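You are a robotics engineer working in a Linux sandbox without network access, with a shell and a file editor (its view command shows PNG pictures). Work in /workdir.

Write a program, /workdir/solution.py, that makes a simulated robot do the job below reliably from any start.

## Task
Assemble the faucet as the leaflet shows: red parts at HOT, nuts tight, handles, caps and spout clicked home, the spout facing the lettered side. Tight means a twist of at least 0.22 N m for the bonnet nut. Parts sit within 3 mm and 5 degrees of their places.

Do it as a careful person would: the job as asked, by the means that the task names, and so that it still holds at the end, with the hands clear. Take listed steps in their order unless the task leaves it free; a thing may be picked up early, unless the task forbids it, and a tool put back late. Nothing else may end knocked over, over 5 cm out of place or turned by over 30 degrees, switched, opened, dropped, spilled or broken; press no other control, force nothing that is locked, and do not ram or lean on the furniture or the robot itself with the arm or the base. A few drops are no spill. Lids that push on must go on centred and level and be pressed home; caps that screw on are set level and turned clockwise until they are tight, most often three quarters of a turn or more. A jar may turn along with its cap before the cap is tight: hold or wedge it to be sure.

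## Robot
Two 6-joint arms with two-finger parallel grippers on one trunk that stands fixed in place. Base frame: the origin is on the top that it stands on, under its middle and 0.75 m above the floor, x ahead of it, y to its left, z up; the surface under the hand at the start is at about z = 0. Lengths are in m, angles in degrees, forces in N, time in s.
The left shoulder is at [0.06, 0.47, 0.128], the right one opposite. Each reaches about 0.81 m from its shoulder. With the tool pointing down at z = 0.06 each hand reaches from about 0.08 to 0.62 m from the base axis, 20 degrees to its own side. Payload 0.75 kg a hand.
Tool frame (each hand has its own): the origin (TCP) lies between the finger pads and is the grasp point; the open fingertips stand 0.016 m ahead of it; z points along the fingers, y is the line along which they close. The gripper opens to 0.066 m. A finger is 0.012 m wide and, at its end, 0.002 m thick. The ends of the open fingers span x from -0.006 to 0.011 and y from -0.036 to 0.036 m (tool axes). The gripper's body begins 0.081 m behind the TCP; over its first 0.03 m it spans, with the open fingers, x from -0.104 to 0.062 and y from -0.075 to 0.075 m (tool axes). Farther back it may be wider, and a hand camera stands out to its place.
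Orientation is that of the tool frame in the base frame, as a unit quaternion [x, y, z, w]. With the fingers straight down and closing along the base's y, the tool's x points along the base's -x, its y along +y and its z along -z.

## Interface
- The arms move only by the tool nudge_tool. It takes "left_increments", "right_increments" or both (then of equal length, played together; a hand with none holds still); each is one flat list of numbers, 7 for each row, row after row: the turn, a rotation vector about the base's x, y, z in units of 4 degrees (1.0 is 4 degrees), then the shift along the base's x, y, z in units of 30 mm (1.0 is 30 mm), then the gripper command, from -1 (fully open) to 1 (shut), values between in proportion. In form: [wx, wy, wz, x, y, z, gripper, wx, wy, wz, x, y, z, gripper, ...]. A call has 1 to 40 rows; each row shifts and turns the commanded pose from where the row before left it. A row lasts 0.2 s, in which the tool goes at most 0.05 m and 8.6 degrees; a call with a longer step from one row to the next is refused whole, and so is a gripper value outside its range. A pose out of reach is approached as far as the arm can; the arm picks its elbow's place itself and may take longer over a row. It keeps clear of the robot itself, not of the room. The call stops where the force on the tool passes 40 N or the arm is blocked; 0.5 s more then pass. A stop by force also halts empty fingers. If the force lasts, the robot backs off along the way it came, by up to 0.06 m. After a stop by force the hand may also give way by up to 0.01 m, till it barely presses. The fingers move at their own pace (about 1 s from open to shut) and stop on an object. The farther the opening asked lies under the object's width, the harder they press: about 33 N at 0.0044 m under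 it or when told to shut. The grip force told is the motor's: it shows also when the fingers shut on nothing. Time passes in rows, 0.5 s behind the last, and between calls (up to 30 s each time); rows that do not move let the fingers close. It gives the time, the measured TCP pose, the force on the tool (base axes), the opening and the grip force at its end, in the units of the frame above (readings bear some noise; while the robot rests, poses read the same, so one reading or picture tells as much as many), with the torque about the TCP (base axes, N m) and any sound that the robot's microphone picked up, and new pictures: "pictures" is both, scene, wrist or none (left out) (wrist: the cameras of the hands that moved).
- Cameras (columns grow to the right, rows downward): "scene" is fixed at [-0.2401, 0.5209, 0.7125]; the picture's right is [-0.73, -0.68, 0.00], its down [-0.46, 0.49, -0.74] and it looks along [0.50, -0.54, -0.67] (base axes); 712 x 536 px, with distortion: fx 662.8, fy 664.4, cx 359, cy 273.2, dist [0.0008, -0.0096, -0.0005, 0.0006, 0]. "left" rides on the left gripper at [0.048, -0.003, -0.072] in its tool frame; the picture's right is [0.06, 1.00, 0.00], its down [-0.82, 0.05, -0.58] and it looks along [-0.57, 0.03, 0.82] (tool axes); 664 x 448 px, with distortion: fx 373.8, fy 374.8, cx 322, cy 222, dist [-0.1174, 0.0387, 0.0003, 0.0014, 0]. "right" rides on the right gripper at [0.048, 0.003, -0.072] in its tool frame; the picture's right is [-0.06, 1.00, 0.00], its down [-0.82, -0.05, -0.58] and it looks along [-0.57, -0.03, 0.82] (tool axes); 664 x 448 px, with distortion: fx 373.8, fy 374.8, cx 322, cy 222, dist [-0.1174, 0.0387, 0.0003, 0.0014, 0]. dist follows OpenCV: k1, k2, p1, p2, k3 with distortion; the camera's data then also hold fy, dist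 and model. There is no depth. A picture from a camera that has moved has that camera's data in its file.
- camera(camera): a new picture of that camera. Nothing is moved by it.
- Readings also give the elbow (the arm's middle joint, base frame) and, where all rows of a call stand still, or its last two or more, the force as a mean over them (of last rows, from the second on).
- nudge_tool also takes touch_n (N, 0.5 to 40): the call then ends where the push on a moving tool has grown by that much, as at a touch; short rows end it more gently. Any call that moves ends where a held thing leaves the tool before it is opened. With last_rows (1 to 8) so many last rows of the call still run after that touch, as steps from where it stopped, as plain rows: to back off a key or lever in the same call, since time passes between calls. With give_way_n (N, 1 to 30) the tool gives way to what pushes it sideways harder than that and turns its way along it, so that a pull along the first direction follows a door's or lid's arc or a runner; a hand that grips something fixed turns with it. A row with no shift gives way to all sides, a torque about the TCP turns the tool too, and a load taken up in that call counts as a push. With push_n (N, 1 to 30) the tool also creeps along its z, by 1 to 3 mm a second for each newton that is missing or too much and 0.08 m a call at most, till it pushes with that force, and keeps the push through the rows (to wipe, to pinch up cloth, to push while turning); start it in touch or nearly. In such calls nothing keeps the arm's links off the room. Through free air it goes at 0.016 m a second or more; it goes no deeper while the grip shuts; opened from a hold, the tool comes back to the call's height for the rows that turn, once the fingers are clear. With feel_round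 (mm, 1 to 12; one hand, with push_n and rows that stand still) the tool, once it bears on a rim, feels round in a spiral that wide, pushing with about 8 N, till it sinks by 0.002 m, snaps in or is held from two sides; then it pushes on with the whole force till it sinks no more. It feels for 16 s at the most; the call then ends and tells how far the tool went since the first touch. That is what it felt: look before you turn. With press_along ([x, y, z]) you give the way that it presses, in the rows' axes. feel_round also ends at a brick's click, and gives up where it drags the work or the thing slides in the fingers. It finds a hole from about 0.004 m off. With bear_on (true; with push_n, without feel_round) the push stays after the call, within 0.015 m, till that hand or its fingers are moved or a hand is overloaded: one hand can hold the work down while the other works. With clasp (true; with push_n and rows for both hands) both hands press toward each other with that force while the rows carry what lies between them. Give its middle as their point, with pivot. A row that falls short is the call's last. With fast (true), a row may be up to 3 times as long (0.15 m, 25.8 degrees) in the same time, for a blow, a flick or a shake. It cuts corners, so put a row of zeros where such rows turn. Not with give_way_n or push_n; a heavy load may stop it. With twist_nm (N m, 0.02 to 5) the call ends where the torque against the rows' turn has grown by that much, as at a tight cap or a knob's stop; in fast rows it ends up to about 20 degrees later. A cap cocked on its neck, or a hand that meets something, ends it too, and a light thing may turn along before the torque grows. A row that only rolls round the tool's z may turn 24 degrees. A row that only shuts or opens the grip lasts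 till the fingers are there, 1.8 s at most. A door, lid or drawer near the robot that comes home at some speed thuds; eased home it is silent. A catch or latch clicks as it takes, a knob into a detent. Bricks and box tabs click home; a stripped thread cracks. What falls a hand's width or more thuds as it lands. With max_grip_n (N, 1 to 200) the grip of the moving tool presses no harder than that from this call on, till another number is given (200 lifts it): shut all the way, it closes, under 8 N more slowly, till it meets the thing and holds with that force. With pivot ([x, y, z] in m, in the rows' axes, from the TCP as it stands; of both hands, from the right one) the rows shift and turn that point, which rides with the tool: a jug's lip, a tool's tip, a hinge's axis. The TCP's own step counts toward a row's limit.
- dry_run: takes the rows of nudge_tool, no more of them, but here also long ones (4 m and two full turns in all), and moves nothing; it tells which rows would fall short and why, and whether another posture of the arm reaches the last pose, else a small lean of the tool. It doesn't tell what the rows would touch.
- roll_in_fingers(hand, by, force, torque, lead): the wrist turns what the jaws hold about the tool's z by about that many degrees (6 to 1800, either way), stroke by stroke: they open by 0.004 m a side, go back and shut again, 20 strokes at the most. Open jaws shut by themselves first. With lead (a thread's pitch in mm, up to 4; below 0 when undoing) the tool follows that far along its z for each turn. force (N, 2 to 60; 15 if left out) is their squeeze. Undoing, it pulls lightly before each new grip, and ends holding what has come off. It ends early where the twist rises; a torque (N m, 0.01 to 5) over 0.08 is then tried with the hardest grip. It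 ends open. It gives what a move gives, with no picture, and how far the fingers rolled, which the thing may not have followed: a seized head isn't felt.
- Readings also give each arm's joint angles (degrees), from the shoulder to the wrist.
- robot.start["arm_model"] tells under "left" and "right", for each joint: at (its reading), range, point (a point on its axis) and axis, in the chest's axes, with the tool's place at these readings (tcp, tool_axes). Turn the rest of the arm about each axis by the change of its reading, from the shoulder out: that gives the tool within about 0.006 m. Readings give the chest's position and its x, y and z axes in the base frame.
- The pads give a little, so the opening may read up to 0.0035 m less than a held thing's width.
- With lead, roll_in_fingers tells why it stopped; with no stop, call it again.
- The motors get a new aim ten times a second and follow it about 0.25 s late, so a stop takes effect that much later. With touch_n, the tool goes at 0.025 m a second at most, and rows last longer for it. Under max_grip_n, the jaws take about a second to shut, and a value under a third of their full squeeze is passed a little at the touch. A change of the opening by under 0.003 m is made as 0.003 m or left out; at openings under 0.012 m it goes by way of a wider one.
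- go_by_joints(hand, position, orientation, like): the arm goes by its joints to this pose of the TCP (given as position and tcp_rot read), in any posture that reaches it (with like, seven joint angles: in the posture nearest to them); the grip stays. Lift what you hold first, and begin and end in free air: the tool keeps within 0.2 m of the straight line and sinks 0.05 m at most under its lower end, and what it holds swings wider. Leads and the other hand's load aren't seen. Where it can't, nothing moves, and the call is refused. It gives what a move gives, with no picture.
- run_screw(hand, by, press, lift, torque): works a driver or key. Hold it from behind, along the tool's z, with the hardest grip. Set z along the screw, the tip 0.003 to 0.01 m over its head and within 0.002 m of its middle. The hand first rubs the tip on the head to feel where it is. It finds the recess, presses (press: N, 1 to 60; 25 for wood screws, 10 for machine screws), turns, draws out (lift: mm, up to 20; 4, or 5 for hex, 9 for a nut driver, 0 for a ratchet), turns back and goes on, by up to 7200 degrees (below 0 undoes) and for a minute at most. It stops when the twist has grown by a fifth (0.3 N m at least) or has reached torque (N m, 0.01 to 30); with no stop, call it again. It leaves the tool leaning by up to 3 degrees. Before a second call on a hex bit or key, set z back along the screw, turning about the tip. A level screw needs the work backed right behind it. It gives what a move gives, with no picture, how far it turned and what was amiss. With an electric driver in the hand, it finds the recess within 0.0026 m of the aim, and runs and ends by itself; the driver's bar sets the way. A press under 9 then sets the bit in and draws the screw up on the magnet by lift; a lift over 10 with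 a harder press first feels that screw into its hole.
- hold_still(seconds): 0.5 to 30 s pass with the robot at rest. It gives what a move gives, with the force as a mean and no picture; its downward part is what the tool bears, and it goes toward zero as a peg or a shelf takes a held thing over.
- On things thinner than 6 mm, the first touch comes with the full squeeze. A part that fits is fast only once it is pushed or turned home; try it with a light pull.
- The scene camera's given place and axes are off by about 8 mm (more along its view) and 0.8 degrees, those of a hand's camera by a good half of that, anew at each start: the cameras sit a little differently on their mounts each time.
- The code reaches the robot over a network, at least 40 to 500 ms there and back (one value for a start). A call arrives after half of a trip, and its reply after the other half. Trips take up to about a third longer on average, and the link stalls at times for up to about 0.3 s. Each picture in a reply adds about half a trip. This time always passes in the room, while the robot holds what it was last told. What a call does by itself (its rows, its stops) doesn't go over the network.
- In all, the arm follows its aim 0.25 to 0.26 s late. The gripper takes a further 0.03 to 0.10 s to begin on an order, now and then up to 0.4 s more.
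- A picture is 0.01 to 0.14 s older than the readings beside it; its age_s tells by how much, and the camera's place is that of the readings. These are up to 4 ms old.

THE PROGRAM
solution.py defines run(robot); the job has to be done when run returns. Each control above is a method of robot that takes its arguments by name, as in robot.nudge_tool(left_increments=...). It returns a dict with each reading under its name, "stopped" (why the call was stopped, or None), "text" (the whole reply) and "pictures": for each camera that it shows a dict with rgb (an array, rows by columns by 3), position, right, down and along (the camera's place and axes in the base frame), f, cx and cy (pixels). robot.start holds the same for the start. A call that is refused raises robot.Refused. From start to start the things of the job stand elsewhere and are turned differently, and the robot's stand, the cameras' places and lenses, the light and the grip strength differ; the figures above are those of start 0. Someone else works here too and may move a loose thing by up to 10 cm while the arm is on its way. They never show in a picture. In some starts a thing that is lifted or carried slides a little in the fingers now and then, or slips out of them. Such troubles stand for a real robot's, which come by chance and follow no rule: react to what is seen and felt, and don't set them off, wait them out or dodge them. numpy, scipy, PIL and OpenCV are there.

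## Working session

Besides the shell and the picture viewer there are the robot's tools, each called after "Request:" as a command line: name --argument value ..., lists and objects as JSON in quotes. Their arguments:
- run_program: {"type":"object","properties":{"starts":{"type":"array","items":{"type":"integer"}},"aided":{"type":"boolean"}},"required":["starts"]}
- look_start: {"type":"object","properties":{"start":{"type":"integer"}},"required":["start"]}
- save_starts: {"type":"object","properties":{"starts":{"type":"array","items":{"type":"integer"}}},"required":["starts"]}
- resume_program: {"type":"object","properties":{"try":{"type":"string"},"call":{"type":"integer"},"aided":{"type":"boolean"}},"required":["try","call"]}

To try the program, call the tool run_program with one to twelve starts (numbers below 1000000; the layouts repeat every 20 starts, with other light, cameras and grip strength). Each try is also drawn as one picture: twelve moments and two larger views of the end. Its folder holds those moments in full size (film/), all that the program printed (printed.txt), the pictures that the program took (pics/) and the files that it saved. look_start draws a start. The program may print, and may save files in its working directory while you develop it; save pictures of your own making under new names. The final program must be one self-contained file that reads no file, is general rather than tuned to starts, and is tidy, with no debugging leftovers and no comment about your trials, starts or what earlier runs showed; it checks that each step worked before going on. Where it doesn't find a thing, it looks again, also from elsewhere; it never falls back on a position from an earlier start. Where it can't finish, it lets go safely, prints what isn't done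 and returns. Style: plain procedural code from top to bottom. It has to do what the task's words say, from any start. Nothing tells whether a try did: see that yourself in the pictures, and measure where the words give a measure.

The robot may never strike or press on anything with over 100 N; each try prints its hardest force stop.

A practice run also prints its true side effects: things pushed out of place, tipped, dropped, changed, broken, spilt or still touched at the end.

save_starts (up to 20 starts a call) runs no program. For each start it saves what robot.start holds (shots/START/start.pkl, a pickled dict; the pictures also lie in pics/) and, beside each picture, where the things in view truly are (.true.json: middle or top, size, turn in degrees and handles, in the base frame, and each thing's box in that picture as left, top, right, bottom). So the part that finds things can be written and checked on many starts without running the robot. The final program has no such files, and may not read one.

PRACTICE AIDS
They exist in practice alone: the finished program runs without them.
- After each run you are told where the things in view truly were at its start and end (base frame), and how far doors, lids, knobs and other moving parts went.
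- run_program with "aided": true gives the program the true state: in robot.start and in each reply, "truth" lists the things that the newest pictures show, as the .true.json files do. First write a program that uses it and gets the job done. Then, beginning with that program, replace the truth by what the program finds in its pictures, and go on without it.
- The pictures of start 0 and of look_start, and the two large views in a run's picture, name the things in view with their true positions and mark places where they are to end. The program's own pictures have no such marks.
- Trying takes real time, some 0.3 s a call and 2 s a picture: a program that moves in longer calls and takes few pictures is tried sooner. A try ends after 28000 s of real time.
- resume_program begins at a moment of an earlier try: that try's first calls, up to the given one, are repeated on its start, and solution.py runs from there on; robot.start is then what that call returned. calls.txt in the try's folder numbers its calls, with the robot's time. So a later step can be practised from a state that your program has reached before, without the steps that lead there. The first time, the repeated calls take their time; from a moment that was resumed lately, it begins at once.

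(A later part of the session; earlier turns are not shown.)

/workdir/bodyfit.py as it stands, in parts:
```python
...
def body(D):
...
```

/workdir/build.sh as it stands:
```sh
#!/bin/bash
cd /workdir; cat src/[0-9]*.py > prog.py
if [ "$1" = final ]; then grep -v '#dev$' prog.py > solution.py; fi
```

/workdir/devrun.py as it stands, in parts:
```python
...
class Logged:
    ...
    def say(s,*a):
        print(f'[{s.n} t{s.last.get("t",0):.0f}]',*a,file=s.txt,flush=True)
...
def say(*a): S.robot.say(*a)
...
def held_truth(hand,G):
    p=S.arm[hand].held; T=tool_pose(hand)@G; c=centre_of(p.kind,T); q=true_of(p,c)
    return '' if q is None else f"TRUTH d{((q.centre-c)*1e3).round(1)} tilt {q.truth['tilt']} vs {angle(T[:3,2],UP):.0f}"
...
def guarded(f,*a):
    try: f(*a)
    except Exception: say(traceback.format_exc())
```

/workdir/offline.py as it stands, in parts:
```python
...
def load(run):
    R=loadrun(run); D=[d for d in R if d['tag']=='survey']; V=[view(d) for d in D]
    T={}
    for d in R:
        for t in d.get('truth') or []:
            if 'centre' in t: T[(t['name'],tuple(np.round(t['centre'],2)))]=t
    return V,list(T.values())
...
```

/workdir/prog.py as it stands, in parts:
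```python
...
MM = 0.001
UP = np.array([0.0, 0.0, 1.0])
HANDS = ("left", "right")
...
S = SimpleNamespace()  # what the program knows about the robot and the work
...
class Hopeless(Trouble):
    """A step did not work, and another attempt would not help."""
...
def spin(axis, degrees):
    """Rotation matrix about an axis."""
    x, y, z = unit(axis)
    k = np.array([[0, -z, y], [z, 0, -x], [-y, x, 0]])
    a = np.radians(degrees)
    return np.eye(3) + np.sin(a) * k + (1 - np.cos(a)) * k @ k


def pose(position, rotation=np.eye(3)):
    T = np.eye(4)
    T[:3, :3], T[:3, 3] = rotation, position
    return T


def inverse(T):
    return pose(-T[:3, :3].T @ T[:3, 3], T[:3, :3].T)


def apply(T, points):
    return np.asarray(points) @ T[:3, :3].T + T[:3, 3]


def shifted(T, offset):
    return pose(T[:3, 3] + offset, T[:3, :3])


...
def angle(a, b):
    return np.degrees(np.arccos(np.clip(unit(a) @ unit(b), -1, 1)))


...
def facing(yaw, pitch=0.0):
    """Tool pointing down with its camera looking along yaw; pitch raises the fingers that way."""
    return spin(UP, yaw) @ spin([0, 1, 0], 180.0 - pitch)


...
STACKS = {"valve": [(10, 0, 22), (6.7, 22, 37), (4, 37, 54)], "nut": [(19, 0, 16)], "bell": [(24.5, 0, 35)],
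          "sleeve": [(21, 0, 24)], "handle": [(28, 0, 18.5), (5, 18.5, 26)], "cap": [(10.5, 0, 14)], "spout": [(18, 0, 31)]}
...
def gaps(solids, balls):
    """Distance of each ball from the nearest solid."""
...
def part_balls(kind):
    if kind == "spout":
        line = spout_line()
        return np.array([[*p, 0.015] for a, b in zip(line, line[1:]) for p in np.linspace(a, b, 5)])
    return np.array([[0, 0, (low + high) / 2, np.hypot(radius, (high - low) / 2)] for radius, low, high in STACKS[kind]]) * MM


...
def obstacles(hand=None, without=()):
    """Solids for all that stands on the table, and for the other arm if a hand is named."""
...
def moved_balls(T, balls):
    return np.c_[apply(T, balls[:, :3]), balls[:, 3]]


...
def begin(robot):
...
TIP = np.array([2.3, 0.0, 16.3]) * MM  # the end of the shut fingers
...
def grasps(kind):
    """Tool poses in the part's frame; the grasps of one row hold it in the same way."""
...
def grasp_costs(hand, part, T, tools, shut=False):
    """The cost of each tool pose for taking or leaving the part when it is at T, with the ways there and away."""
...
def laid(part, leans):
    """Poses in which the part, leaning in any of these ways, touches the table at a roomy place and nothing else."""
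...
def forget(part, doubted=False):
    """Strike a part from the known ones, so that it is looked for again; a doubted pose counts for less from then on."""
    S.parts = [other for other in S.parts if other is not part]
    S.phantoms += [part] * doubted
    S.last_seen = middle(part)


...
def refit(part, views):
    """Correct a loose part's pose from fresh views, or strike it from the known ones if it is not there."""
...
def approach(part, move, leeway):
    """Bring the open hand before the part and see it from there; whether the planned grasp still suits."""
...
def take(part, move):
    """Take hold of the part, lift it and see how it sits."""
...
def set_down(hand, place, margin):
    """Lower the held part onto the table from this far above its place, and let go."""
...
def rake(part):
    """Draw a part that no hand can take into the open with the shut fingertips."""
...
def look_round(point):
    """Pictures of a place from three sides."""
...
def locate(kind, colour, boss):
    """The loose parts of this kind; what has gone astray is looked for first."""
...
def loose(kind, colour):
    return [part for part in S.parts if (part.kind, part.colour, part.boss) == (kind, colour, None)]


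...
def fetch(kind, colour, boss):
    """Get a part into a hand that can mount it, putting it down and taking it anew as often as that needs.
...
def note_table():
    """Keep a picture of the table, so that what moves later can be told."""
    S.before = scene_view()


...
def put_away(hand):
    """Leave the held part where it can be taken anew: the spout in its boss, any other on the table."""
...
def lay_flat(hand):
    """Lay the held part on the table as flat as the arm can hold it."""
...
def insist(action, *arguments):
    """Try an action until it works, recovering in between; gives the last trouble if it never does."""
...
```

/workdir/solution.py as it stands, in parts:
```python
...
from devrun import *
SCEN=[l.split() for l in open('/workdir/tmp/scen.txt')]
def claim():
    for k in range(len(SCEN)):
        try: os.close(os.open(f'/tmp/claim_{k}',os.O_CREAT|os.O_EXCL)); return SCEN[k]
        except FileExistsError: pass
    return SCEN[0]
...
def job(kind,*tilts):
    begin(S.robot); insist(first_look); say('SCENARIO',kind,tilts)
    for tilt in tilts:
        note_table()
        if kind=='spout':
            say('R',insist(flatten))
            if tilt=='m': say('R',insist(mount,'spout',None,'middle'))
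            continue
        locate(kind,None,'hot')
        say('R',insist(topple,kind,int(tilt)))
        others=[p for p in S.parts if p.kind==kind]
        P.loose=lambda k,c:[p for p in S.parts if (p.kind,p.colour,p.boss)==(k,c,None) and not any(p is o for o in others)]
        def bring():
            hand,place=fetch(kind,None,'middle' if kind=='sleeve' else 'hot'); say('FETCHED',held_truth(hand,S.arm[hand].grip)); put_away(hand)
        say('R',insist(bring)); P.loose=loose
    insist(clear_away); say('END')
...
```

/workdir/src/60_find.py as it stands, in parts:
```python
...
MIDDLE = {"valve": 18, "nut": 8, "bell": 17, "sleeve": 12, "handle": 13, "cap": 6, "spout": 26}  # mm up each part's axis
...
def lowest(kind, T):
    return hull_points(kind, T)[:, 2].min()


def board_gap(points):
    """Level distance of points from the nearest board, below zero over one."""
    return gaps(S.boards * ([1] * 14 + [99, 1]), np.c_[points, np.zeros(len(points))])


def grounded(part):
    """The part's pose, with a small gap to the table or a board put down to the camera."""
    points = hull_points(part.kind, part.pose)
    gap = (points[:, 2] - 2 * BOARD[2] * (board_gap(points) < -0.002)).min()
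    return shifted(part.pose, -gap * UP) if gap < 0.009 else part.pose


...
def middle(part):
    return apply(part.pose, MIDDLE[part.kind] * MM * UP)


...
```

```bash
cd /workdir && cat src/75_mount.py
```

```text
# ---------------------------------------------------------------- mounting parts on the body

WAY_IN = {"valve": (20, 20, 13), "nut": (40, 6.6, 3), "bell": (53.5, 4.5, 2.4), "sleeve": (23.5, 23.5, 17), "handle": (14, 14, 8),
          "cap": (3.5, 3.5, 2.8), "spout": (20, 20, 12)}  # mm over its place: clear of all, at the narrow entry, surely inside
OVERSHOOT = {"valve": 0.7, "nut": 0.4, "bell": 1.0, "sleeve": 1.3, "handle": -0.2, "cap": 0.6, "spout": 0.0}  # mm a held part lies beyond its outline's fit
PECKS = ([(0, 0), (-1.5, 0), (1.5, 0), (0, 1.5), (0, -1.5)], [(0, 0), (3, 0), (-3, 0), (0, 0), (1.5, 1.5), (-1.5, -1.5)],
         [(1.5, -1.5), (-1.5, 1.5), (0, 3), (0, -3), (0, 0)])  # mm ahead and aside at which the entry is felt for
CLICKS = {"handle": 27, "cap": 24, "spout": 30}  # the hardest push, in N, on the parts that click home
DROOP = 2.4  # degrees by which a spout leans towards its outlet until it has clicked


def hide_held(view):
    """A copy of the view in which what the hand holds counts as covered."""
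    arm = S.arm[view.hand]
    view = SimpleNamespace(**vars(view))
    if arm.held is not None:
        eye = apply(inverse(view.tool @ arm.grip), view.camera[:3, 3])
        pixels = project(view, apply(view.tool @ arm.grip, part_edges(arm.held.kind, arm.held.colour, eye)[:, :3]))
        hull = [cv2.convexHull(np.clip(pixels, -2000, 2000).astype(np.int32))]
        view.covered = cv2.polylines(cv2.fillPoly(view.covered.copy(), hull, 255), hull, True, 255, 9)
    return view


def see_body(view):
    """Correct the body's place, which a push or a person may have changed; whether the view shows it."""
    view = hide_held(view)
    guesses = [S.body] + [guess for guess in [label_guess(view)] if guess is not None]
    fits = [fit_body(view, guess, reaches, (0.01, 0.01, 1e-4, 1e-3, 1e-3, 0.05))
            for guess in guesses for reaches in ((4, 3, 3), (20, 14, 9, 5, 3, 3))]
    match, share, body = max(fits, key=lambda fit: fit[1] * fit[0].tried)
    marks = match_edges(view, carried(body, landmarks(apply(inverse(body), view.camera[:3, 3]))), 3)
    met = (np.abs(misfit(view, marks, marks.points, 1.0)[0]) < 1.5).sum()
    say("body", round(share, 2), match.tried, "marks", met, marks.tried, dpose(S.body, body))  #dev
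    if share < 0.35 or met < max(15, 0.45 * marks.tried):
        shot("nobody", view, [body_outline(view)])  #dev
        return False
    for part in S.parts:
        if part.boss is not None:
            part.pose = body @ inverse(S.body) @ part.pose
    S.body = body
    return True


def find_body(hand):
    """Look for the body from higher up."""
    for x, y in ((0, 0.05), (0, -0.03), (0.07, 0.12), (-0.07, 0.12)):
        view = look_at(hand, apply(S.body, [x, y * SIDE[hand], 0.04]), 0, 0.3)
        if view is not None and see_body(view):
            return
    raise Trouble("the faucet body is not to be seen")


def peephole(hand, T, target):
    """T moved level, if there is room, so that the camera sees the target past the held part."""
    ray, way = T[:3, :3] @ spin([0, -1, 0], 8.5)[:, 2], target - (T @ camera_mount(hand))[:3, 3]
    aside = shifted(T, way - ray * way[2] / ray[2])
    near = np.linalg.norm(aside[:3, 3] - T[:3, 3]) < 0.07
    return aside if near and free_posture(hand, aside, obstacles(hand), 0.003) is not None else T


def hover(hand, place):
    """Hold the part centred over a place, given in the body's frame; gives the tool pose that seats it there."""
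    arm = S.arm[hand]
    clear = WAY_IN[arm.held.kind][0] * MM * UP
    for _ in range(4):
        aimed = best_turn(hand, [S.body @ place]) @ inverse(arm.grip)
        place = inverse(S.body) @ aimed @ arm.grip
        travel(hand, peephole(hand, shifted(aimed, clear + 0.018 * UP), (S.body @ place)[:3, 3] + clear))
        view = look(hand)
        see_held(hand, view)
        if not see_body(view):
            find_body(hand)
            travel(hand, shifted(S.body @ place @ inverse(arm.grip), clear + 0.018 * UP))
        shot("hover", view, [body_outline(view), held_outline(view, hand)])  #dev
        T = S.body @ place @ inverse(arm.grip)
        if np.linalg.norm(difference(aimed, T) / [0.008, 0.008, 0.008, 0.1, 0.1, 0.1]) < 1:
            glide(hand, shifted(T, clear + 0.018 * UP), 0.01)
            settle(hand, shifted(T, clear + 0.008 * UP), 1 * MM, 3 * MM, arm.grip[:3, 3])
            return T
    raise Trouble("the %s cannot be brought over its place" % name_of(arm.held))


def run_up(hand, T, point, entry):
    """The pose from which the shoulder alone swings this point of the tool through its entry, and the tool square at T."""
    arm = S.arm[hand]
    _, joints, axes = forward(hand, arm.q + arm.error[:6])
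    lever = np.cross(axes[1], apply(T, point) - joints[1])[2]
    at, over = (pose(joints[1], spin(axes[1], np.degrees(rise / lever))) @ pose(-joints[1]) @ T for rise in (entry, entry + 0.005))
    return shifted(over, (apply(T, point) - apply(at, point)) * [1, 1, 0])


def sink(hand, T, point, inside, hardest):
    """Lower this point of the tool to where T puts it by strides of the shoulder, pressing only below the height `inside`.

    Gives the height left, infinite if the point slid off sideways, and whether it clicked."""
    arm, lead = S.arm[hand], press_lead(hand)
    sag, drag = leads(hand, arm.q)
    rest, push, touched = arm.q + sag, 0.0, None
    miss = apply(tool_pose(hand), point) - apply(T, point)
    for stride in range(1, 40):
        command = rest + push * lead
        command[1] = rest[1] + drag[1] + 3 * stride * lead[1]
        reply = send(hand, [command])
        before, miss = miss, apply(tool_pose(hand), point) - apply(T, point)
        held_up = felt(hand) > 4 and before[2] - miss[2] < 0.0012
        say("   sink", round(push), (miss * 1e3).round(1), err(hand, T)[3:], ft(hand))  #dev
        if reply.get("heard") == "snap":
            return miss[2], True
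        if miss[2] < inside and felt(hand) > 4:
            push, touched = felt(hand) + 3 * held_up, miss if touched is None else touched
        if touched is not None and np.hypot(*(miss - touched)[:2]) > 0.0035:
            return np.inf, False
        if reply["stopped"] or miss[2] < -0.004 or (held_up and felt(hand) > (hardest if miss[2] < inside else 4.5)):
            break
    return miss[2], False


def seat(hand, place, hardest):
    """Feel the held part onto a place on the body, press it with up to this force and let go."""
    arm = S.arm[hand]
    part, place, highest = arm.held, inverse(S.body) @ place, 0.0
    clear, entry, inside = np.array(WAY_IN[part.kind]) * MM
    for pecks in PECKS:
        T, foot = hover(hand, place), arm.grip[:3, 3]
        for ahead, aside in pecks:
            aim = shifted(T, spin(UP, tool_yaw(T)) @ [ahead - OVERSHOOT[part.kind], aside, 0] * MM)
            height = (apply(tool_pose(hand), foot) - apply(T, foot))[2]
            low = np.clip(highest - entry + inside - 0.001, inside, inside + 0.002)
            if height > entry + 0.016:
                settle(hand, shifted(aim, height * UP), 0.7 * MM, 3 * MM, foot)
                if not creep(hand, run_up(hand, aim, foot, entry), foot):
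                    say("CREEP MET", (ahead, aside), err(hand, T), ft(hand))  #dev
                    glide(hand, shifted(tool_pose(hand), 0.006 * UP))
                    continue
            settle(hand, run_up(hand, aim, foot, entry), 0.5 * MM, 1.5 * MM, foot)
            height, part.clicked = sink(hand, aim, foot, low + 0.001 * (part.kind in CLICKS), hardest)
            if part.clicked or height < low:
                let_go(hand)
                return
            say("STUCK", (ahead, aside), round(height * 1e3, 1))  #dev
            relax(hand)
            if part.kind == "handle":  # it may have twisted in the fingers, so it is to be looked at before it clicks
                hardest = 6
            if height == np.inf:
                break
            highest = max(highest, height)
            glide(hand, shifted(tool_pose(hand), 0.004 * UP))
        glide(hand, shifted(T, (clear + 0.012) * UP), 0.008)
    raise Trouble("the %s does not go onto its place" % name_of(part))


def side_views(target, distance):
    """Pictures of a place on the body from two sides, by the hand that is there if it can."""
    near = min(HANDS, key=lambda hand: np.linalg.norm(tool_pose(hand)[:3, 3] - target))
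    stands = [(hand, heading(target - S.arm[hand].points[1])) for hand in (near, other_hand(near))]
    for hand, yaw in [(near, tool_yaw(tool_pose(near)))] + stands:
        park(other_hand(hand))
        views = [view for view in (look_at(hand, target, yaw + turn, distance, 10) for turn in (-35, 35)) if view is not None]
        if any(see_body(view) for view in views[::-1]):
            return views
    find_body(hand)
    raise Trouble("the faucet cannot be seen from near by")


def measure(part):
    """Look at a mounted part from two sides; gives its height over its seat, its lean and its turn."""
    home = seat_pose(part.kind, part.boss)
    target = apply(home, (STACKS[part.kind][-1][2] - 5 if part.kind != "spout" else 110) * MM * UP)
    views = side_views(target, 0.25 if part.kind == "spout" else 0.17)
    home, fits, yaws = seat_pose(part.kind, part.boss), [], [heading(part.pose[:3, 0])]
    droop = spin([0, 1, 0], DROOP * (part.kind == "spout" and not part.clicked))
    if part.kind == "spout":
        poses = [pose(home[:3, 3], spin(UP, yaw) @ droop) for yaw in range(0, 360, 3)]
        ranked = scan(views, lambda eye: part_edges("spout", None, eye), poses, np.outer([0, 2, 5, 10], MM * UP), 4)
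        yaws += [heading(T[:3, 0]) for _, T in ranked[:2]]
    for T in [pose(home[:3, 3] + height * MM * UP, spin(UP, yaw) @ droop) for yaw in yaws for height in (0, 3, 6, 10, 15, 20)]:
        fits.append(new_part(part.kind, T, part.colour))
        fits[-1].share = fit_part(fits[-1], views, (8, 5, 3, 3), [1.5 * MM, 1.5 * MM, 4 * MM, 0.04, 0.04, 0.15])
    found = max(fits, key=lambda fit: fit.evidence)
    say("measure", name_of(part), round(found.share, 2), dpose(home, alike(part.kind, found.pose, home)), [round(f.evidence) for f in fits], seat_truth(part))  #dev
    for view in views: shot("measure", view, [outline(view, part.kind, part.colour, found.pose)])  #dev
    if found.share < 0.55 * SURE[part.kind] and not part.clicked:
        forget(part)
        raise Trouble("the %s is not on its place" % name_of(part))
    part.pose = alike(part.kind, found.pose, home)
    return part.pose[2, 3] - home[2, 3], angle(part.pose[:3, 2], UP), wrapped(heading(part.pose[:3, 0]) - heading(home[:3, 0]))


def come_over(part, height, point, pitches, opening):
    """Bring a hand just over a mounted part; gives it and the pose that puts this point of the tool on the axis at this height."""
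    for _ in range(3):
        home = seat_pose(part.kind, part.boss)
        tools = np.array([home @ pose(height * MM * UP, facing(yaw, pitch)) @ pose(-point)
                          for yaw in range(0, 360, 15) for pitch in pitches])
        costs = np.array([grasp_costs(hand, part, home, tools) + postures(hand, tools)[0][:, 5] ** 2 for hand in HANDS])
        if not np.isfinite(costs.min()):
            break
        k, turn = np.unravel_index(costs.argmin(), costs.shape)
        hand, grasp = HANDS[k], inverse(S.body) @ tools[turn]
        S.attempt = [(hand, tools[turn])]
        park(other_hand(hand))
        S.arm[hand].opening = opening
        travel(hand, shifted(tools[turn], 0.03 * UP))
        if see_body(look(hand)):
            return hand, S.body @ grasp
        find_body(hand)
    raise Trouble("no hand gets over the %s" % name_of(part))


def roll(part, height, sense):
    """Roll the nut up to a turn and a half; gives how far, and whether it ended at the torque that counts as tight."""
    hand, T = come_over(part, height + 11, PINCH * [0, 0, 1], [0], 0.056)
    rolled = 0.0
    for _ in range(3):
        glide(hand, backed(T, 0.002), 0.008)
        settle(hand, T, 0.7 * MM, 1.5 * MM)
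        reply = S.robot.roll_in_fingers(hand=hand, by=180 * sense, force=20, torque=0.3 if sense > 0 else 0.5, lead=1.5 * sense)
        take_readings(reply)
        S.arm[hand].lead = leads(hand, S.arm[hand].q)[0]
        say("rolled", reply["fingers rolled"], reply["strokes"], err(hand, T), ft(hand))  #dev
        rolled += abs(reply["fingers rolled"])
        set_fingers(hand, 0.056)
        if reply["stopped"]:
            break
    glide(hand, backed(T, 0.03))
    return rolled, "rose to the torque" in (reply["stopped"] or "")


def tighten(part):
    """Roll the nut down until the twist has twice in a row risen to the torque asked for."""
    rolled, stops = 0.0, 0
    for _ in range(9):
        turned_by, tight = roll(part, max(4.0 - rolled / 240, 0), 1)
        rolled, stops = rolled + turned_by, (stops + 1 if turned_by < 45 else 1) * tight
        if stops == 2:
            return
    raise Trouble("the nut does not come tight")


def press(part):
    """Push a handle or a cap home with the shut fingertips."""
    hand, T = come_over(part, STACKS[part.kind][-1][2], TIP, range(-20, 21, 5), 0.0)
    glide(hand, shifted(T, 0.014 * UP))
    settle(hand, run_up(hand, T, TIP, 0.005), 0.7 * MM, 2 * MM, TIP)
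    part.clicked = sink(hand, T, TIP, 0.008, 30)[1]
    relax(hand)
    glide(hand, shifted(T, 0.04 * UP))
    set_fingers(hand, OPEN)


def swivel(part):
    """Turn the spout in its boss towards the lettered side, as far as one grasp allows; press it home if it needs but little."""
    tools, measured = grasps("spout")[:, 0], part.pose
    turn = wrapped(heading(S.body[:3, 0]) + 180 - heading(measured[:3, 0]))
    yaws = np.linspace(0, turn, int(abs(turn) / 15) + 2)
    stages = [measured @ pose([0, 0, 0], spin(UP, yaw)) for yaw in yaws]
    costs = np.maximum.accumulate([[grasp_costs(hand, part, T, T @ tools) for hand in HANDS] for T in stages])
    costs = (costs + (np.abs(turn - yaws) / 5 + REGRASP * (yaws != turn))[:, None, None])[1:]
    if not np.isfinite(costs.min()):
        raise Trouble("no hand can turn the spout")
    stage, k, row = np.unravel_index(costs.argmin(), costs.shape)
    hand, move = HANDS[k], SimpleNamespace(hand=HANDS[k], grasp=tools[row])
    say("SWIVEL", move.hand, round(costs.min(), 1), round(turn), round(yaws[stage + 1]), apply(move.grasp, PINCH).round(3), round(angle(move.grasp[:3, 2], -UP)))  #dev
    approach(part, move, 1.0)
    part.pose = untwisted(part.pose, measured)
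    close_on(part, move)
    try:
        grip, home = inverse(tool_pose(hand)) @ part.pose, seat_pose("spout", part.boss)
        start = pose([*home[:2, 3], part.pose[2, 3]], spin(UP, heading(measured[:3, 0])))
        for yaw in np.linspace(0, yaws[stage + 1], int(abs(yaws[stage + 1]) / 12) + 2)[1:]:
            goal = start @ pose([0, 0, 0], spin(UP, yaw)) @ inverse(grip)
            glide(hand, goal, turn=3.0)
            say("   turned", round(yaw), err(hand, goal), ft(hand))  #dev
        if abs(turn) < 5:
            part.clicked = sink(hand, shifted(goal, -0.003 * UP), grip[:3, 3], 0.012, CLICKS["spout"])[1]
        part.pose = tool_pose(hand) @ grip
    finally:
        relax(hand, [0.0])
        set_fingers(hand, opening_for("spout"))
    draw_back(hand)
```

```bash
cd /workdir && cat > solution_flip.py <<'EOF'
import sys; sys.path.insert(0,'/workdir')
from devrun import *
SCEN=[l.split() for l in open('/workdir/tmp/scen.txt')]
LIMIT=650
def claim():
    for k in range(len(SCEN)):
        try: os.close(os.open(f'/tmp/claim_{k}',os.O_CREAT|os.O_EXCL)); return SCEN[k]
        except FileExistsError: pass
    return SCEN[0]
class Limited(Logged):
    def rec(s,name,kw,r):
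        Logged.rec(s,name,kw,r)
        if s.n>LIMIT: raise RuntimeError('call limit')
def col(kind): return 'red' if kind in('valve','cap') else None
def pick(kind,places_of):
    best=None
    for part in P.loose(kind,col(kind)):
        tools=grasps(kind); T=grounded(part); places=places_of(part)
        for hand in HANDS:
            first=grasp_costs(hand,part,T,T@tools)
            if not np.isfinite(first.min()): continue
            rows=np.isfinite(first.min(1))
            for Q,extra in places:
                last=grasp_costs(hand,part,Q,Q@tools[rows]); total=first[rows].min(1)+last.min(1)+extra; row=total.argmin()
                if best is None or total[row]<best[0]:
                    g=tools[rows][row,first[rows][row].argmin()]
                    best=(total[row],part,hand,g,Q@tools[rows][row,last[row].argmin()]@inverse(g))
    return best
def carry(kind,best):
    if best is None or not np.isfinite(best[0]): raise Hopeless('no topple')
    c,part,hand,g,Q=best; say('TOPPLE',kind,hand,round(float(c),1),round(angle(Q[:3,2],UP)),(Q[:3,3]*1e3).round())
    move=SimpleNamespace(part=part,hand=hand,grasp=g,stop=None)
    approach(part,move,1.0); take(part,move); set_down(hand,Q,0.015); return part
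def topple(kind,tilt):
    locate(kind,col(kind),'hot')
    tilts=[(tilt,0)]+[(t,(180-t)/4) for t in (165,155) if tilt==180]
    part=carry(kind,pick(kind,lambda part:[(Q,e) for t,e in tilts for Q in laid(part,[spin([1,0,0],t)@spin(UP,45)])[::1 if tilt<170 else 3]]))
    forget(part)
def shove(kind,side):
    locate(kind,col(kind),'hot')
    R=spin([1,0,0],90) if kind=='valve' else np.eye(3)
    out={'near':[-1,0,0],'far':[1,0,0]}[side]; out=np.array(out,float); r=STACKS[kind][0][0]*MM
    def places(part):
        res=[]; solids=obstacles(without=[part])
        for y in (-0.09,-0.05,0.05,0.09):
          for gap in (0.02,0.035,0.05):
            for yaw in ((0,180) if kind=='valve' else (0,)):
                Q=S.body@pose(out*(0.055+r+gap)+[0,y,0],spin(UP,yaw))@pose(-R[:,2]*MIDDLE[kind]*MM,R); Q=shifted(Q,-lowest(kind,Q)*UP)
                if gaps(solids,moved_balls(Q,part_balls(kind))).min()>0.003 and board_gap([Q[:3,3]])[0]>0.03: res.append((Q,gap*100))
        return res
    part=carry(kind,pick(kind,places))
    part.strayed=True
    hand='left' if part.pose[1,3]>0 else 'right'
    refit(part,look_round(middle(part)))
    c=middle(part); gap=abs(apply(inverse(S.body),c)[0])-0.055-r; u=-S.body[:3,:3]@out; way=u*(gap+0.005)
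    foot=np.array([*c[:2],0.006])
    leans=[facing(yaw,pitch)@spin([1,0,0],roll) for yaw in range(0,360,30) for pitch in (-30,-15,0,15,30) for roll in (-30,-15,0,15,30)]
    tools=np.array([pose(foot-(r+0.006)*u,R)@pose(-TIP) for R in leans]); opts=[]
    for hand in HANDS:
        costs=grasp_costs(hand,part,part.pose,tools,True)+grasp_costs(hand,part,shifted(part.pose,way),pose(way)@tools,True)+3*np.abs(tools[:,:3,0]@u)
        opts.append((costs.min(),hand,tools[costs.argmin()],way))
    o=min(opts,key=lambda o:o[0]); say('SHOVE',round(o[0],1),round(gap*1e3))
    if np.isfinite(o[0]):
        P.plan_rake=lambda part:o[1:]
        try: rake(part)
        finally: P.plan_rake=plan_rake
    forget(part)
def flatten():
    hand,place=fetch('spout',None,'middle'); lay_flat(hand); say('FLAT',S.arm[hand].held is None)
def job(kind,*steps):
    begin(S.robot); insist(first_look); say('SCENARIO',kind,steps)
    note_table()
    if kind=='spout':
        if steps[0]=='f': say('R',insist(flatten)); note_table()
        say('R',insist(mount,'spout',None,'middle'))
    else:
        twins=[p for p in S.parts if (p.kind,p.colour)==(kind,col(kind))]
        others=twins[1:]
        P.loose=lambda k,c:[p for p in S.parts if (p.kind,p.colour,p.boss)==(k,c,None) and not any(p is o for o in others)]
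        for step in steps:
            say('R',step,insist(shove,kind,step) if step in('near','far') else insist(topple,kind,int(step)))
        def bring():
            hand,place=fetch(kind,col(kind),'middle' if kind=='sleeve' else 'hot'); say('FETCHED',held_truth(hand,S.arm[hand].grip)); put_away(hand)
        say('R',insist(bring))
    insist(clear_away); say('END')
def run(robot):
    S.robot=Limited(robot); guarded(job,*claim())
EOF
cat > tmp/scen.txt <<'EOF'
valve near
valve far
cap near
nut far
bell near
handle far
nut 90 180
bell 90 180
sleeve 90 180
handle 100
handle 100
spout f
EOF
sed -n 1,80p src/60_find.py; cat tmp/cover.py
```

```text
# ---------------------------------------------------------------- finding things on the table

BOARD = np.array([0.13, 0.12, 0.004])  # half sizes of a parts board
HOLDER = np.array([0.0895, 0.072, 0.0])  # where the spout stands on the trim board
MIDDLE = {"valve": 18, "nut": 8, "bell": 17, "sleeve": 12, "handle": 13, "cap": 6, "spout": 26}  # mm up each part's axis
USUAL = {"valve": 0.57, "nut": 0.68, "bell": 0.42, "sleeve": 0.45, "handle": 0.38, "cap": 0.72, "spout": 0.35}  # score of a true fit
SURE = {"valve": 0.35, "nut": 0.4, "bell": 0.35, "sleeve": 0.35, "handle": 0.3, "cap": 0.4, "spout": 0.3}  # least share of edges from near by
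KIT = ([(kind, colour) for kind in ("valve", "cap") for colour in ("red", "blue")]
       + 2 * [("nut", None), ("bell", None), ("handle", None)] + [("sleeve", None), ("spout", None)])
TOPPLED = 153  # the tilt of a handle that rests upside down on two knobs
FLAT = np.array([-0.015, 1.0, -0.065])  # the way up, in its own frame, of a spout that lies on its side
BALANCE = np.array([0.03, 0.0, 0.1])  # about where the spout balances
COMPASS = [(np.cos(a), np.sin(a)) for a in np.arange(16) * np.pi / 8]
LEAFLET = (0.21, 0.277, 17.0)  # half width, length up its face, lean


def square_grid(reach, step):
    ticks = np.arange(-reach, reach + step / 2, step)
    return np.array([[x, y, 0.0] for x in ticks for y in ticks])


def cubic_grid(reach, step):
    return np.concatenate([square_grid(reach, step) + z * UP for z in np.arange(-reach, reach + step / 2, step)])


def scan(views, outline, poses, offsets, gap):
    """Slide an outline, in each of its poses, over the views; gives (score, pose) pairs, the best first."""
    results = []
    for T in poses:
        total, count, size = np.zeros(len(offsets)), np.zeros(len(offsets)), 1
        for view in views:
            edges = carried(T, outline(apply(inverse(T), view.camera[:3, 3])))
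            pixels, step = project(view, edges[:, None, :3] + offsets), gap * edge_pixels(view, edges)[1][:, None]
            across, along = (sample(view.lab, pixels + d) - sample(view.lab, pixels - d) for d in (step, step[..., ::-1] * [-1, 1]))
            colour, seen, size = edges[:, None, 9:], in_sight(view, pixels), len(edges)
            strength = np.where(colour.any(2), (across * colour).sum(2), np.linalg.norm(across, axis=2))
            total += (np.clip((strength - np.linalg.norm(along, axis=2)) / 8, 0, 1) * seen).sum(0)
            count += seen.sum(0)
        score = total / (count + 0.3 * size)
        results.append((score.max(), shifted(T, offsets[score.argmax()])))
    return sorted(results, key=lambda result: -result[0])


def find_outline(views, edges, guess, reach):
    """The pose of a large thing that stands within reach of the guess, and how well it fits."""
    for turn, reach, step, gap in ((24, reach, 0.008, 5), (4, 0.012, 0.002, 2)):
        poses = [guess @ pose([0, 0, 0], spin(UP, yaw)) for yaw in np.linspace(-turn, turn, 13)]
        score, guess = scan(views, lambda eye: edges, poses, square_grid(reach, step), gap)[0]
    return score, guess


def find_scenery(views):
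    """Place the two boards, the spout's holder and the leaflet; whether the views show them."""
    x, y, z = BOARD
    corners = np.array([[x, y, 2 * z], [-x, y, 2 * z], [-x, -y, 2 * z], [x, -y, 2 * z]])
    rim = np.concatenate([line_edge(a, b, 12, unit((a + b) * [1, 1, 0]), (0, 0, 0.7))
                          for a, b in zip(corners, np.roll(corners, -1, 0))])
    boards = [find_outline([view for view in views if view.hand == hand], rim,
                           S.body @ pose([0.02, 0.3 * SIDE[hand], 0]), 0.1) for hand in HANDS]
    half, length, lean = LEAFLET
    face = pose([0, 0, 0], spin([0, 1, 0], lean))
    rim = [line_edge((0, -half, 0), (0, half, 0), 24, (0, 0, -1), (-0.4, 0, 0.6))]
    rim += [line_edge((0, side * half, 0), (0, side * half, 0.15), 12, (0, side, 0), (-0.4, 0, 0.6)) for side in (1, -1)]
    leaflet = find_outline(views, carried(face, np.concatenate(rim)), S.body @ pose([0.2, 0.02, 0]), 0.14)
    if min(score for score, _ in boards + [leaflet]) < 0.35:
        return False
    S.boards = np.array([solid(T @ pose(z * UP), BOARD) for _, T in boards])
    S.holder = boards[1][1] @ pose(HOLDER)
    S.scenery = [solid(S.holder @ pose(0.015 * UP), [0.023, 0.023, 0.015]),
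                 solid(leaflet[1] @ face @ pose([0.145, 0, length / 2]), [0.15, half + 0.003, length / 2 + 0.02])]
    return True


def oddness(view):
    """How far each pixel stands out from its surroundings: as red, as blue, in any way, and as brass."""
    packed = np.clip(view.lab * [2, 1, 1] + [0, 128, 128], 0, 255).astype(np.uint8)
    around = (cv2.medianBlur(packed, 81) - np.float32([0, 128, 128])) / np.float32([2, 1, 1])
    a, b = view.lab[..., 1], view.lab[..., 2]
    maps = np.dstack([(a - 0.5 * np.abs(b) - 10) / 12, (-b - 6) / 10, (np.linalg.norm(view.lab - around, axis=2) - 6) / 14,
                      np.minimum(b - around[..., 2] - 6, (b - a) / (view.lab[..., 0] + 16) * 60 - 25) / 10])
import sys,re,os,json; sys.path.insert(0,'/workdir')
from offline import *
P.say=lambda *a:None
kinds=os.environ.get('KINDS','handle').split(); N=int(os.environ.get('N',30))
rng=np.random.default_rng(int(os.environ.get('SEED',0)))
runs=[r for r in sorted(os.listdir('runs')) if re.match('03[89]_',r) and os.path.exists(f'runs/{r}/ck_step11.pkl')]
STEP={'valve':[(1,'cold')],'nut':[(2,'hot'),(3,'cold')],'sleeve':[(4,'middle')],'bell':[(5,'hot'),(6,'cold')],'handle':[(7,'hot'),(8,'cold')],'cap':[(9,'hot'),(10,'cold')],'spout':[(11,'middle')]}
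TILT={'valve':[0,90,90],'nut':[0,90,180],'sleeve':[0,90,180],'bell':[0,90,180],'handle':[0,153,153],'cap':[0,90,170],'spout':[90]}
out=[]
for kind in kinds:
  for i in range(N):
    run=rng.choice(runs); step,boss=STEP[kind][rng.integers(len(STEP[kind]))]
    c=pickle.load(open(f'runs/{run}/ck_step{step}.pkl','rb')); vars(S).update(c['state']); S.spoilt=[]
    col={'hot':'red','cold':'blue'}[boss] if kind in('valve','cap') else None
    p=[q for q in S.parts if q.kind==kind and q.boss is None and q.colour==col][0]; start=middle(p); goal=seat_pose(kind,boss)[:3,3]
    tilt=TILT[kind][i%len(TILT[kind])]
    while True:
        u=rng.uniform(0.2,1); pt=(start*(1-u)+goal*u+rng.normal(0,.06,3))*[1,1,0]
        R=spin(UP,rng.uniform(0,360))@spin([0,1,0],tilt)@spin(UP,45 if kind=='handle' else rng.choice([90,270]))
        if kind=='spout': R=spin(UP,rng.uniform(0,360))@swing(FLAT*[1,rng.choice([1,-1]),1],UP)
        T=pose(pt-R[:,2]*MIDDLE[kind]*MM,R); T=shifted(T,-lowest(kind,T)*UP)
        H=hull_points(kind,T); T=shifted(T,0.008*(board_gap([pt])[0]<0)*UP); H=hull_points(kind,T)
        if 0.0005<gaps(obstacles(without=[p]),np.c_[H,np.zeros(len(H))]).min()<float(os.environ.get('ROOM',9)): break
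    p.pose=T; p.strayed=True; trace=[]; t=time.time(); room=gaps(obstacles(without=[p]),np.c_[H,np.zeros(len(H))]).min()
    tools=grasps(kind); first=np.array([grasp_costs(hand,p,T,T@tools) for hand in HANDS])
    for k in range(6):
        m=plan(p,boss)
        if m is None:
            r=plan_rake(p); trace.append('NONE')
            if r is None: trace.append('NORAKE'); break
            trace.append(f"rake {r[0][0]} {angle(r[1][:3,2],-UP):.0f} {((apply(r[1],TIP)-middle(p))*1e3).round()} {(r[2]*1e3).round()}"); p.pose=shifted(p.pose,r[2]*.8); continue
        trace.append(f"{m.hand[0]}{m.cost:.0f}/{angle((p.pose@m.grasp)[:3,2],-UP):.0f}")
        if m.stop is None or (kind=='spout' and m.stop[2,2]>.9): break
        a=S.arm[m.hand]; a.held=p; a.grip=inverse(m.grasp); p.hand=m.hand
        try: Q=best_turn(m.hand,[m.stop],True); trace.append(f"({angle(Q[:3,2],UP):.0f})")
        except Trouble: trace.append('NOPLACE')
        a.held=p.hand=None; p.pose=m.stop
    print(kind,tilt,run[9:],boss,(apply(inverse(S.body),pt)[:2]*1e3).round(),'room',round(room*1e3),'first',np.isfinite(first).sum((1,2)),' '.join(trace),round(time.time()-t),flush=True)
```

```bash
cd /workdir && ./build.sh && ls runs | tail -30 | tr '\n' ' '; cat offline.py | head -30; cat > tmp/t.py <<'EOF'
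import sys; sys.path.insert(0,'/workdir')
from offline import *
import solution_flip as F, time
P.say=F.say=print
F.locate=lambda *a:None
class Stop(Exception): pass
def carry(kind,best):
    print(kind, None if best is None else (round(float(best[0]),1),best[2],round(angle(best[4][:3,2],UP)),(apply(inverse(S.body),best[4][:3,3])*1e3).round())); 
    if best is not None: best[1].pose=best[4]
    raise Stop
F.carry=carry
import os,re
runs=[r for r in sorted(os.listdir('runs')) if re.match('039_',r) and os.path.exists(f'runs/{r}/ck_found.pkl')][:2]
for run in runs:
  for sc in F.SCEN[:10]:
    c=pickle.load(open(f'runs/{run}/ck_found.pkl','rb')); vars(S).update(c['state']); S.spoilt=[]
    kind=sc[0]; twins=[p for p in S.parts if (p.kind,p.colour)==(kind,F.col(kind))]; others=twins[1:]
    P.loose=lambda k,c:[p for p in S.parts if (p.kind,p.colour,p.boss)==(k,c,None) and not any(p is o for o in others)]
    for st in sc[1:]:
        t=time.time()
        try: F.shove(kind,st) if st in('near','far') else F.topple(kind,int(st))
        except Stop: print('   ',run,st,round(time.time()-t))
EOF
timeout 500 python3 - < tmp/t.py
```

```text
039_start138 039_start139 039_start144 039_start147 039_start149 039_start150 040_start200 040_start201 040_start202 040_start203 040_start204 040_start205 040_start206 040_start207 040_start208 040_start209 040_start210 040_start211 041_start200 041_start201 041_start202 041_start203 041_start204 041_start205 041_start206 041_start207 041_start208 041_start209 041_start210 041_start211 import pickle,glob,numpy as np,cv2,time
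import prog as P
from prog import *
from tools_mosaic import mosaic
np.set_printoptions(precision=2,suppress=True,linewidth=170)
def recs(run): return [dict(pickle.load(open(f,'rb')),file=f) for f in sorted(glob.glob(f'/workdir/runs/{run}/rec/*.pkl'))]
def init(start):
    S.arm={h:load_arm(start,h) for h in HANDS}; take_readings(start); S.calibration=[]; S.body=np.eye(4); S.body_seen=False; S.parts=[]
def viewof(d,h=None):
    h=h or [k for k in d['pictures'] if k!='scene'][0]
    take_readings(d); v=make_view(h,d['pictures'][h]); v.rgb=d['pictures'][h]['rgb']; return v
def show(v,pts=(),scale=1,box=None,cols=((0,255,0),(0,0,255),(255,0,255),(255,255,0)),gamma=1):
    rgb=v.rgb if hasattr(v,'rgb') else (cv2.cvtColor(v.lab,cv2.COLOR_Lab2RGB)*255).astype(np.uint8)
    im=(255*(rgb[...,::-1]/255.)**gamma).astype(np.uint8); x0=y0=0
    if box is not None:
        x0,y0=int(box[0]-box[2]),int(box[1]-box[2]); im=cv2.warpAffine(im,np.float32([[1,0,-x0],[0,1,-y0]]),(2*int(box[2]),2*int(box[2])))
    im=cv2.resize(im,None,fx=scale,fy=scale,interpolation=cv2.INTER_CUBIC)
    for k,Q in enumerate(pts):
        for u,w in Q:
            if abs(u)<3000 and abs(w)<3000: cv2.circle(im,(int(round((u-x0+.5)*scale-.5)),int(round((w-y0+.5)*scale-.5))),1,cols[k%len(cols)],-1)
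    return im[::-1,::-1].copy()
def calib_str():
    return ' | '.join(f"{h[0]} {np.degrees(a.error[:6]).round(1)} {(a.error[6:9]*1e3).round(1)} {np.degrees(a.error[9:]).round(1)}" for h,a in S.arm.items())+f" body {(S.body[:2,3]*1e3).round(1)} {heading(S.body[:3,0]):.2f}"
from devrun import truth_parts, things, readlog, KIND
def loadrun(run):
    R=recs(run); init(R[0]); S.parts=[]; S.scenery=[]; S.shapes=build_shapes()
    return R
def view(d,h=None):
    for k in HANDS: S.arm[k].error=d['errors'][k].copy()
    S.body=d['body']
valve (15.9, 'left', 90, array([-115.,  -68.,   10.]))
    039_start132 near 0
valve (16.5, 'left', 90, array([115.,  72.,  10.]))
    039_start132 far 0
cap (2.2, 'right', 0, array([-85., -90.,   0.]))
    039_start132 near 1
nut (8.5, 'left', 0, array([94., 90.,  0.]))
    039_start132 far 0
bell (3.9, 'left', 0, array([-100.,   90.,    0.]))
    039_start132 near 0
handle (2.7, 'right', 0, array([103., -90.,   0.]))
    039_start132 far 0
nut (9.5, 'left', 90, array([-170.,  169.,   19.]))
    039_start132 90 0
nut (inf, 'left', 180, array([-162.,  169.,   16.]))
    039_start132 180 0
bell (8.3, 'left', 90, array([-174.,  157.,   25.]))
    039_start132 90 0
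bell (19.3, 'left', 155, array([-150.,  229.,   37.]))
    039_start132 180 0
sleeve (8.0, 'right', 90, array([-170.,  -22.,   22.]))
    039_start132 90 0
sleeve (20.7, 'left', 155, array([-165.,  -34.,   30.]))
    039_start132 180 0
handle (inf, 'right', 100, array([-161.,  -18.,   24.]))
    039_start132 100 0
valve (17.8, 'left', 90, array([-115.,   32.,   10.]))
    039_start133 near 0
valve (12.5, 'left', 90, array([115.,  72.,  10.]))
    039_start133 far 0
cap (2.2, 'right', 0, array([-85., -90.,   0.]))
    039_start133 near 1
nut (8.3, 'left', 0, array([94., 90.,  0.]))
    039_start133 far 0
bell (2.7, 'left', 0, array([-99.,  90.,   0.]))
    039_start133 near 0
handle (5.5, 'right', 0, array([103., -90.,   0.]))
    039_start133 far 0
nut (10.4, 'left', 90, array([-169.,  169.,   19.]))
    039_start133 90 0
nut (inf, 'left', 180, array([-161.,  169.,   16.]))
    039_start133 180 0
bell (8.2, 'left', 90, array([-173.,  157.,   25.]))
    039_start133 90 0
bell (26.2, 'left', 155, array([-166.,  164.,   37.]))
    039_start133 180 0
sleeve (6.2, 'right', 90, array([-170.,  -22.,   22.]))
    039_start133 90 0
sleeve (23.7, 'right', 155, array([-165.,  173.,   30.]))
    039_start133 180 0
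handle (10.5, 'right', 100, array([ 117., -299.,   32.]))
    039_start133 100 0
```

```bash
cd /workdir && sed -i 's/for t in (165,155) if tilt==180/for t in (165,155,140,130,120) if tilt==180/' solution_flip.py && cp solution_flip.py solution.py && rm -f /tmp/claim_*
```

```text
(no output)
```

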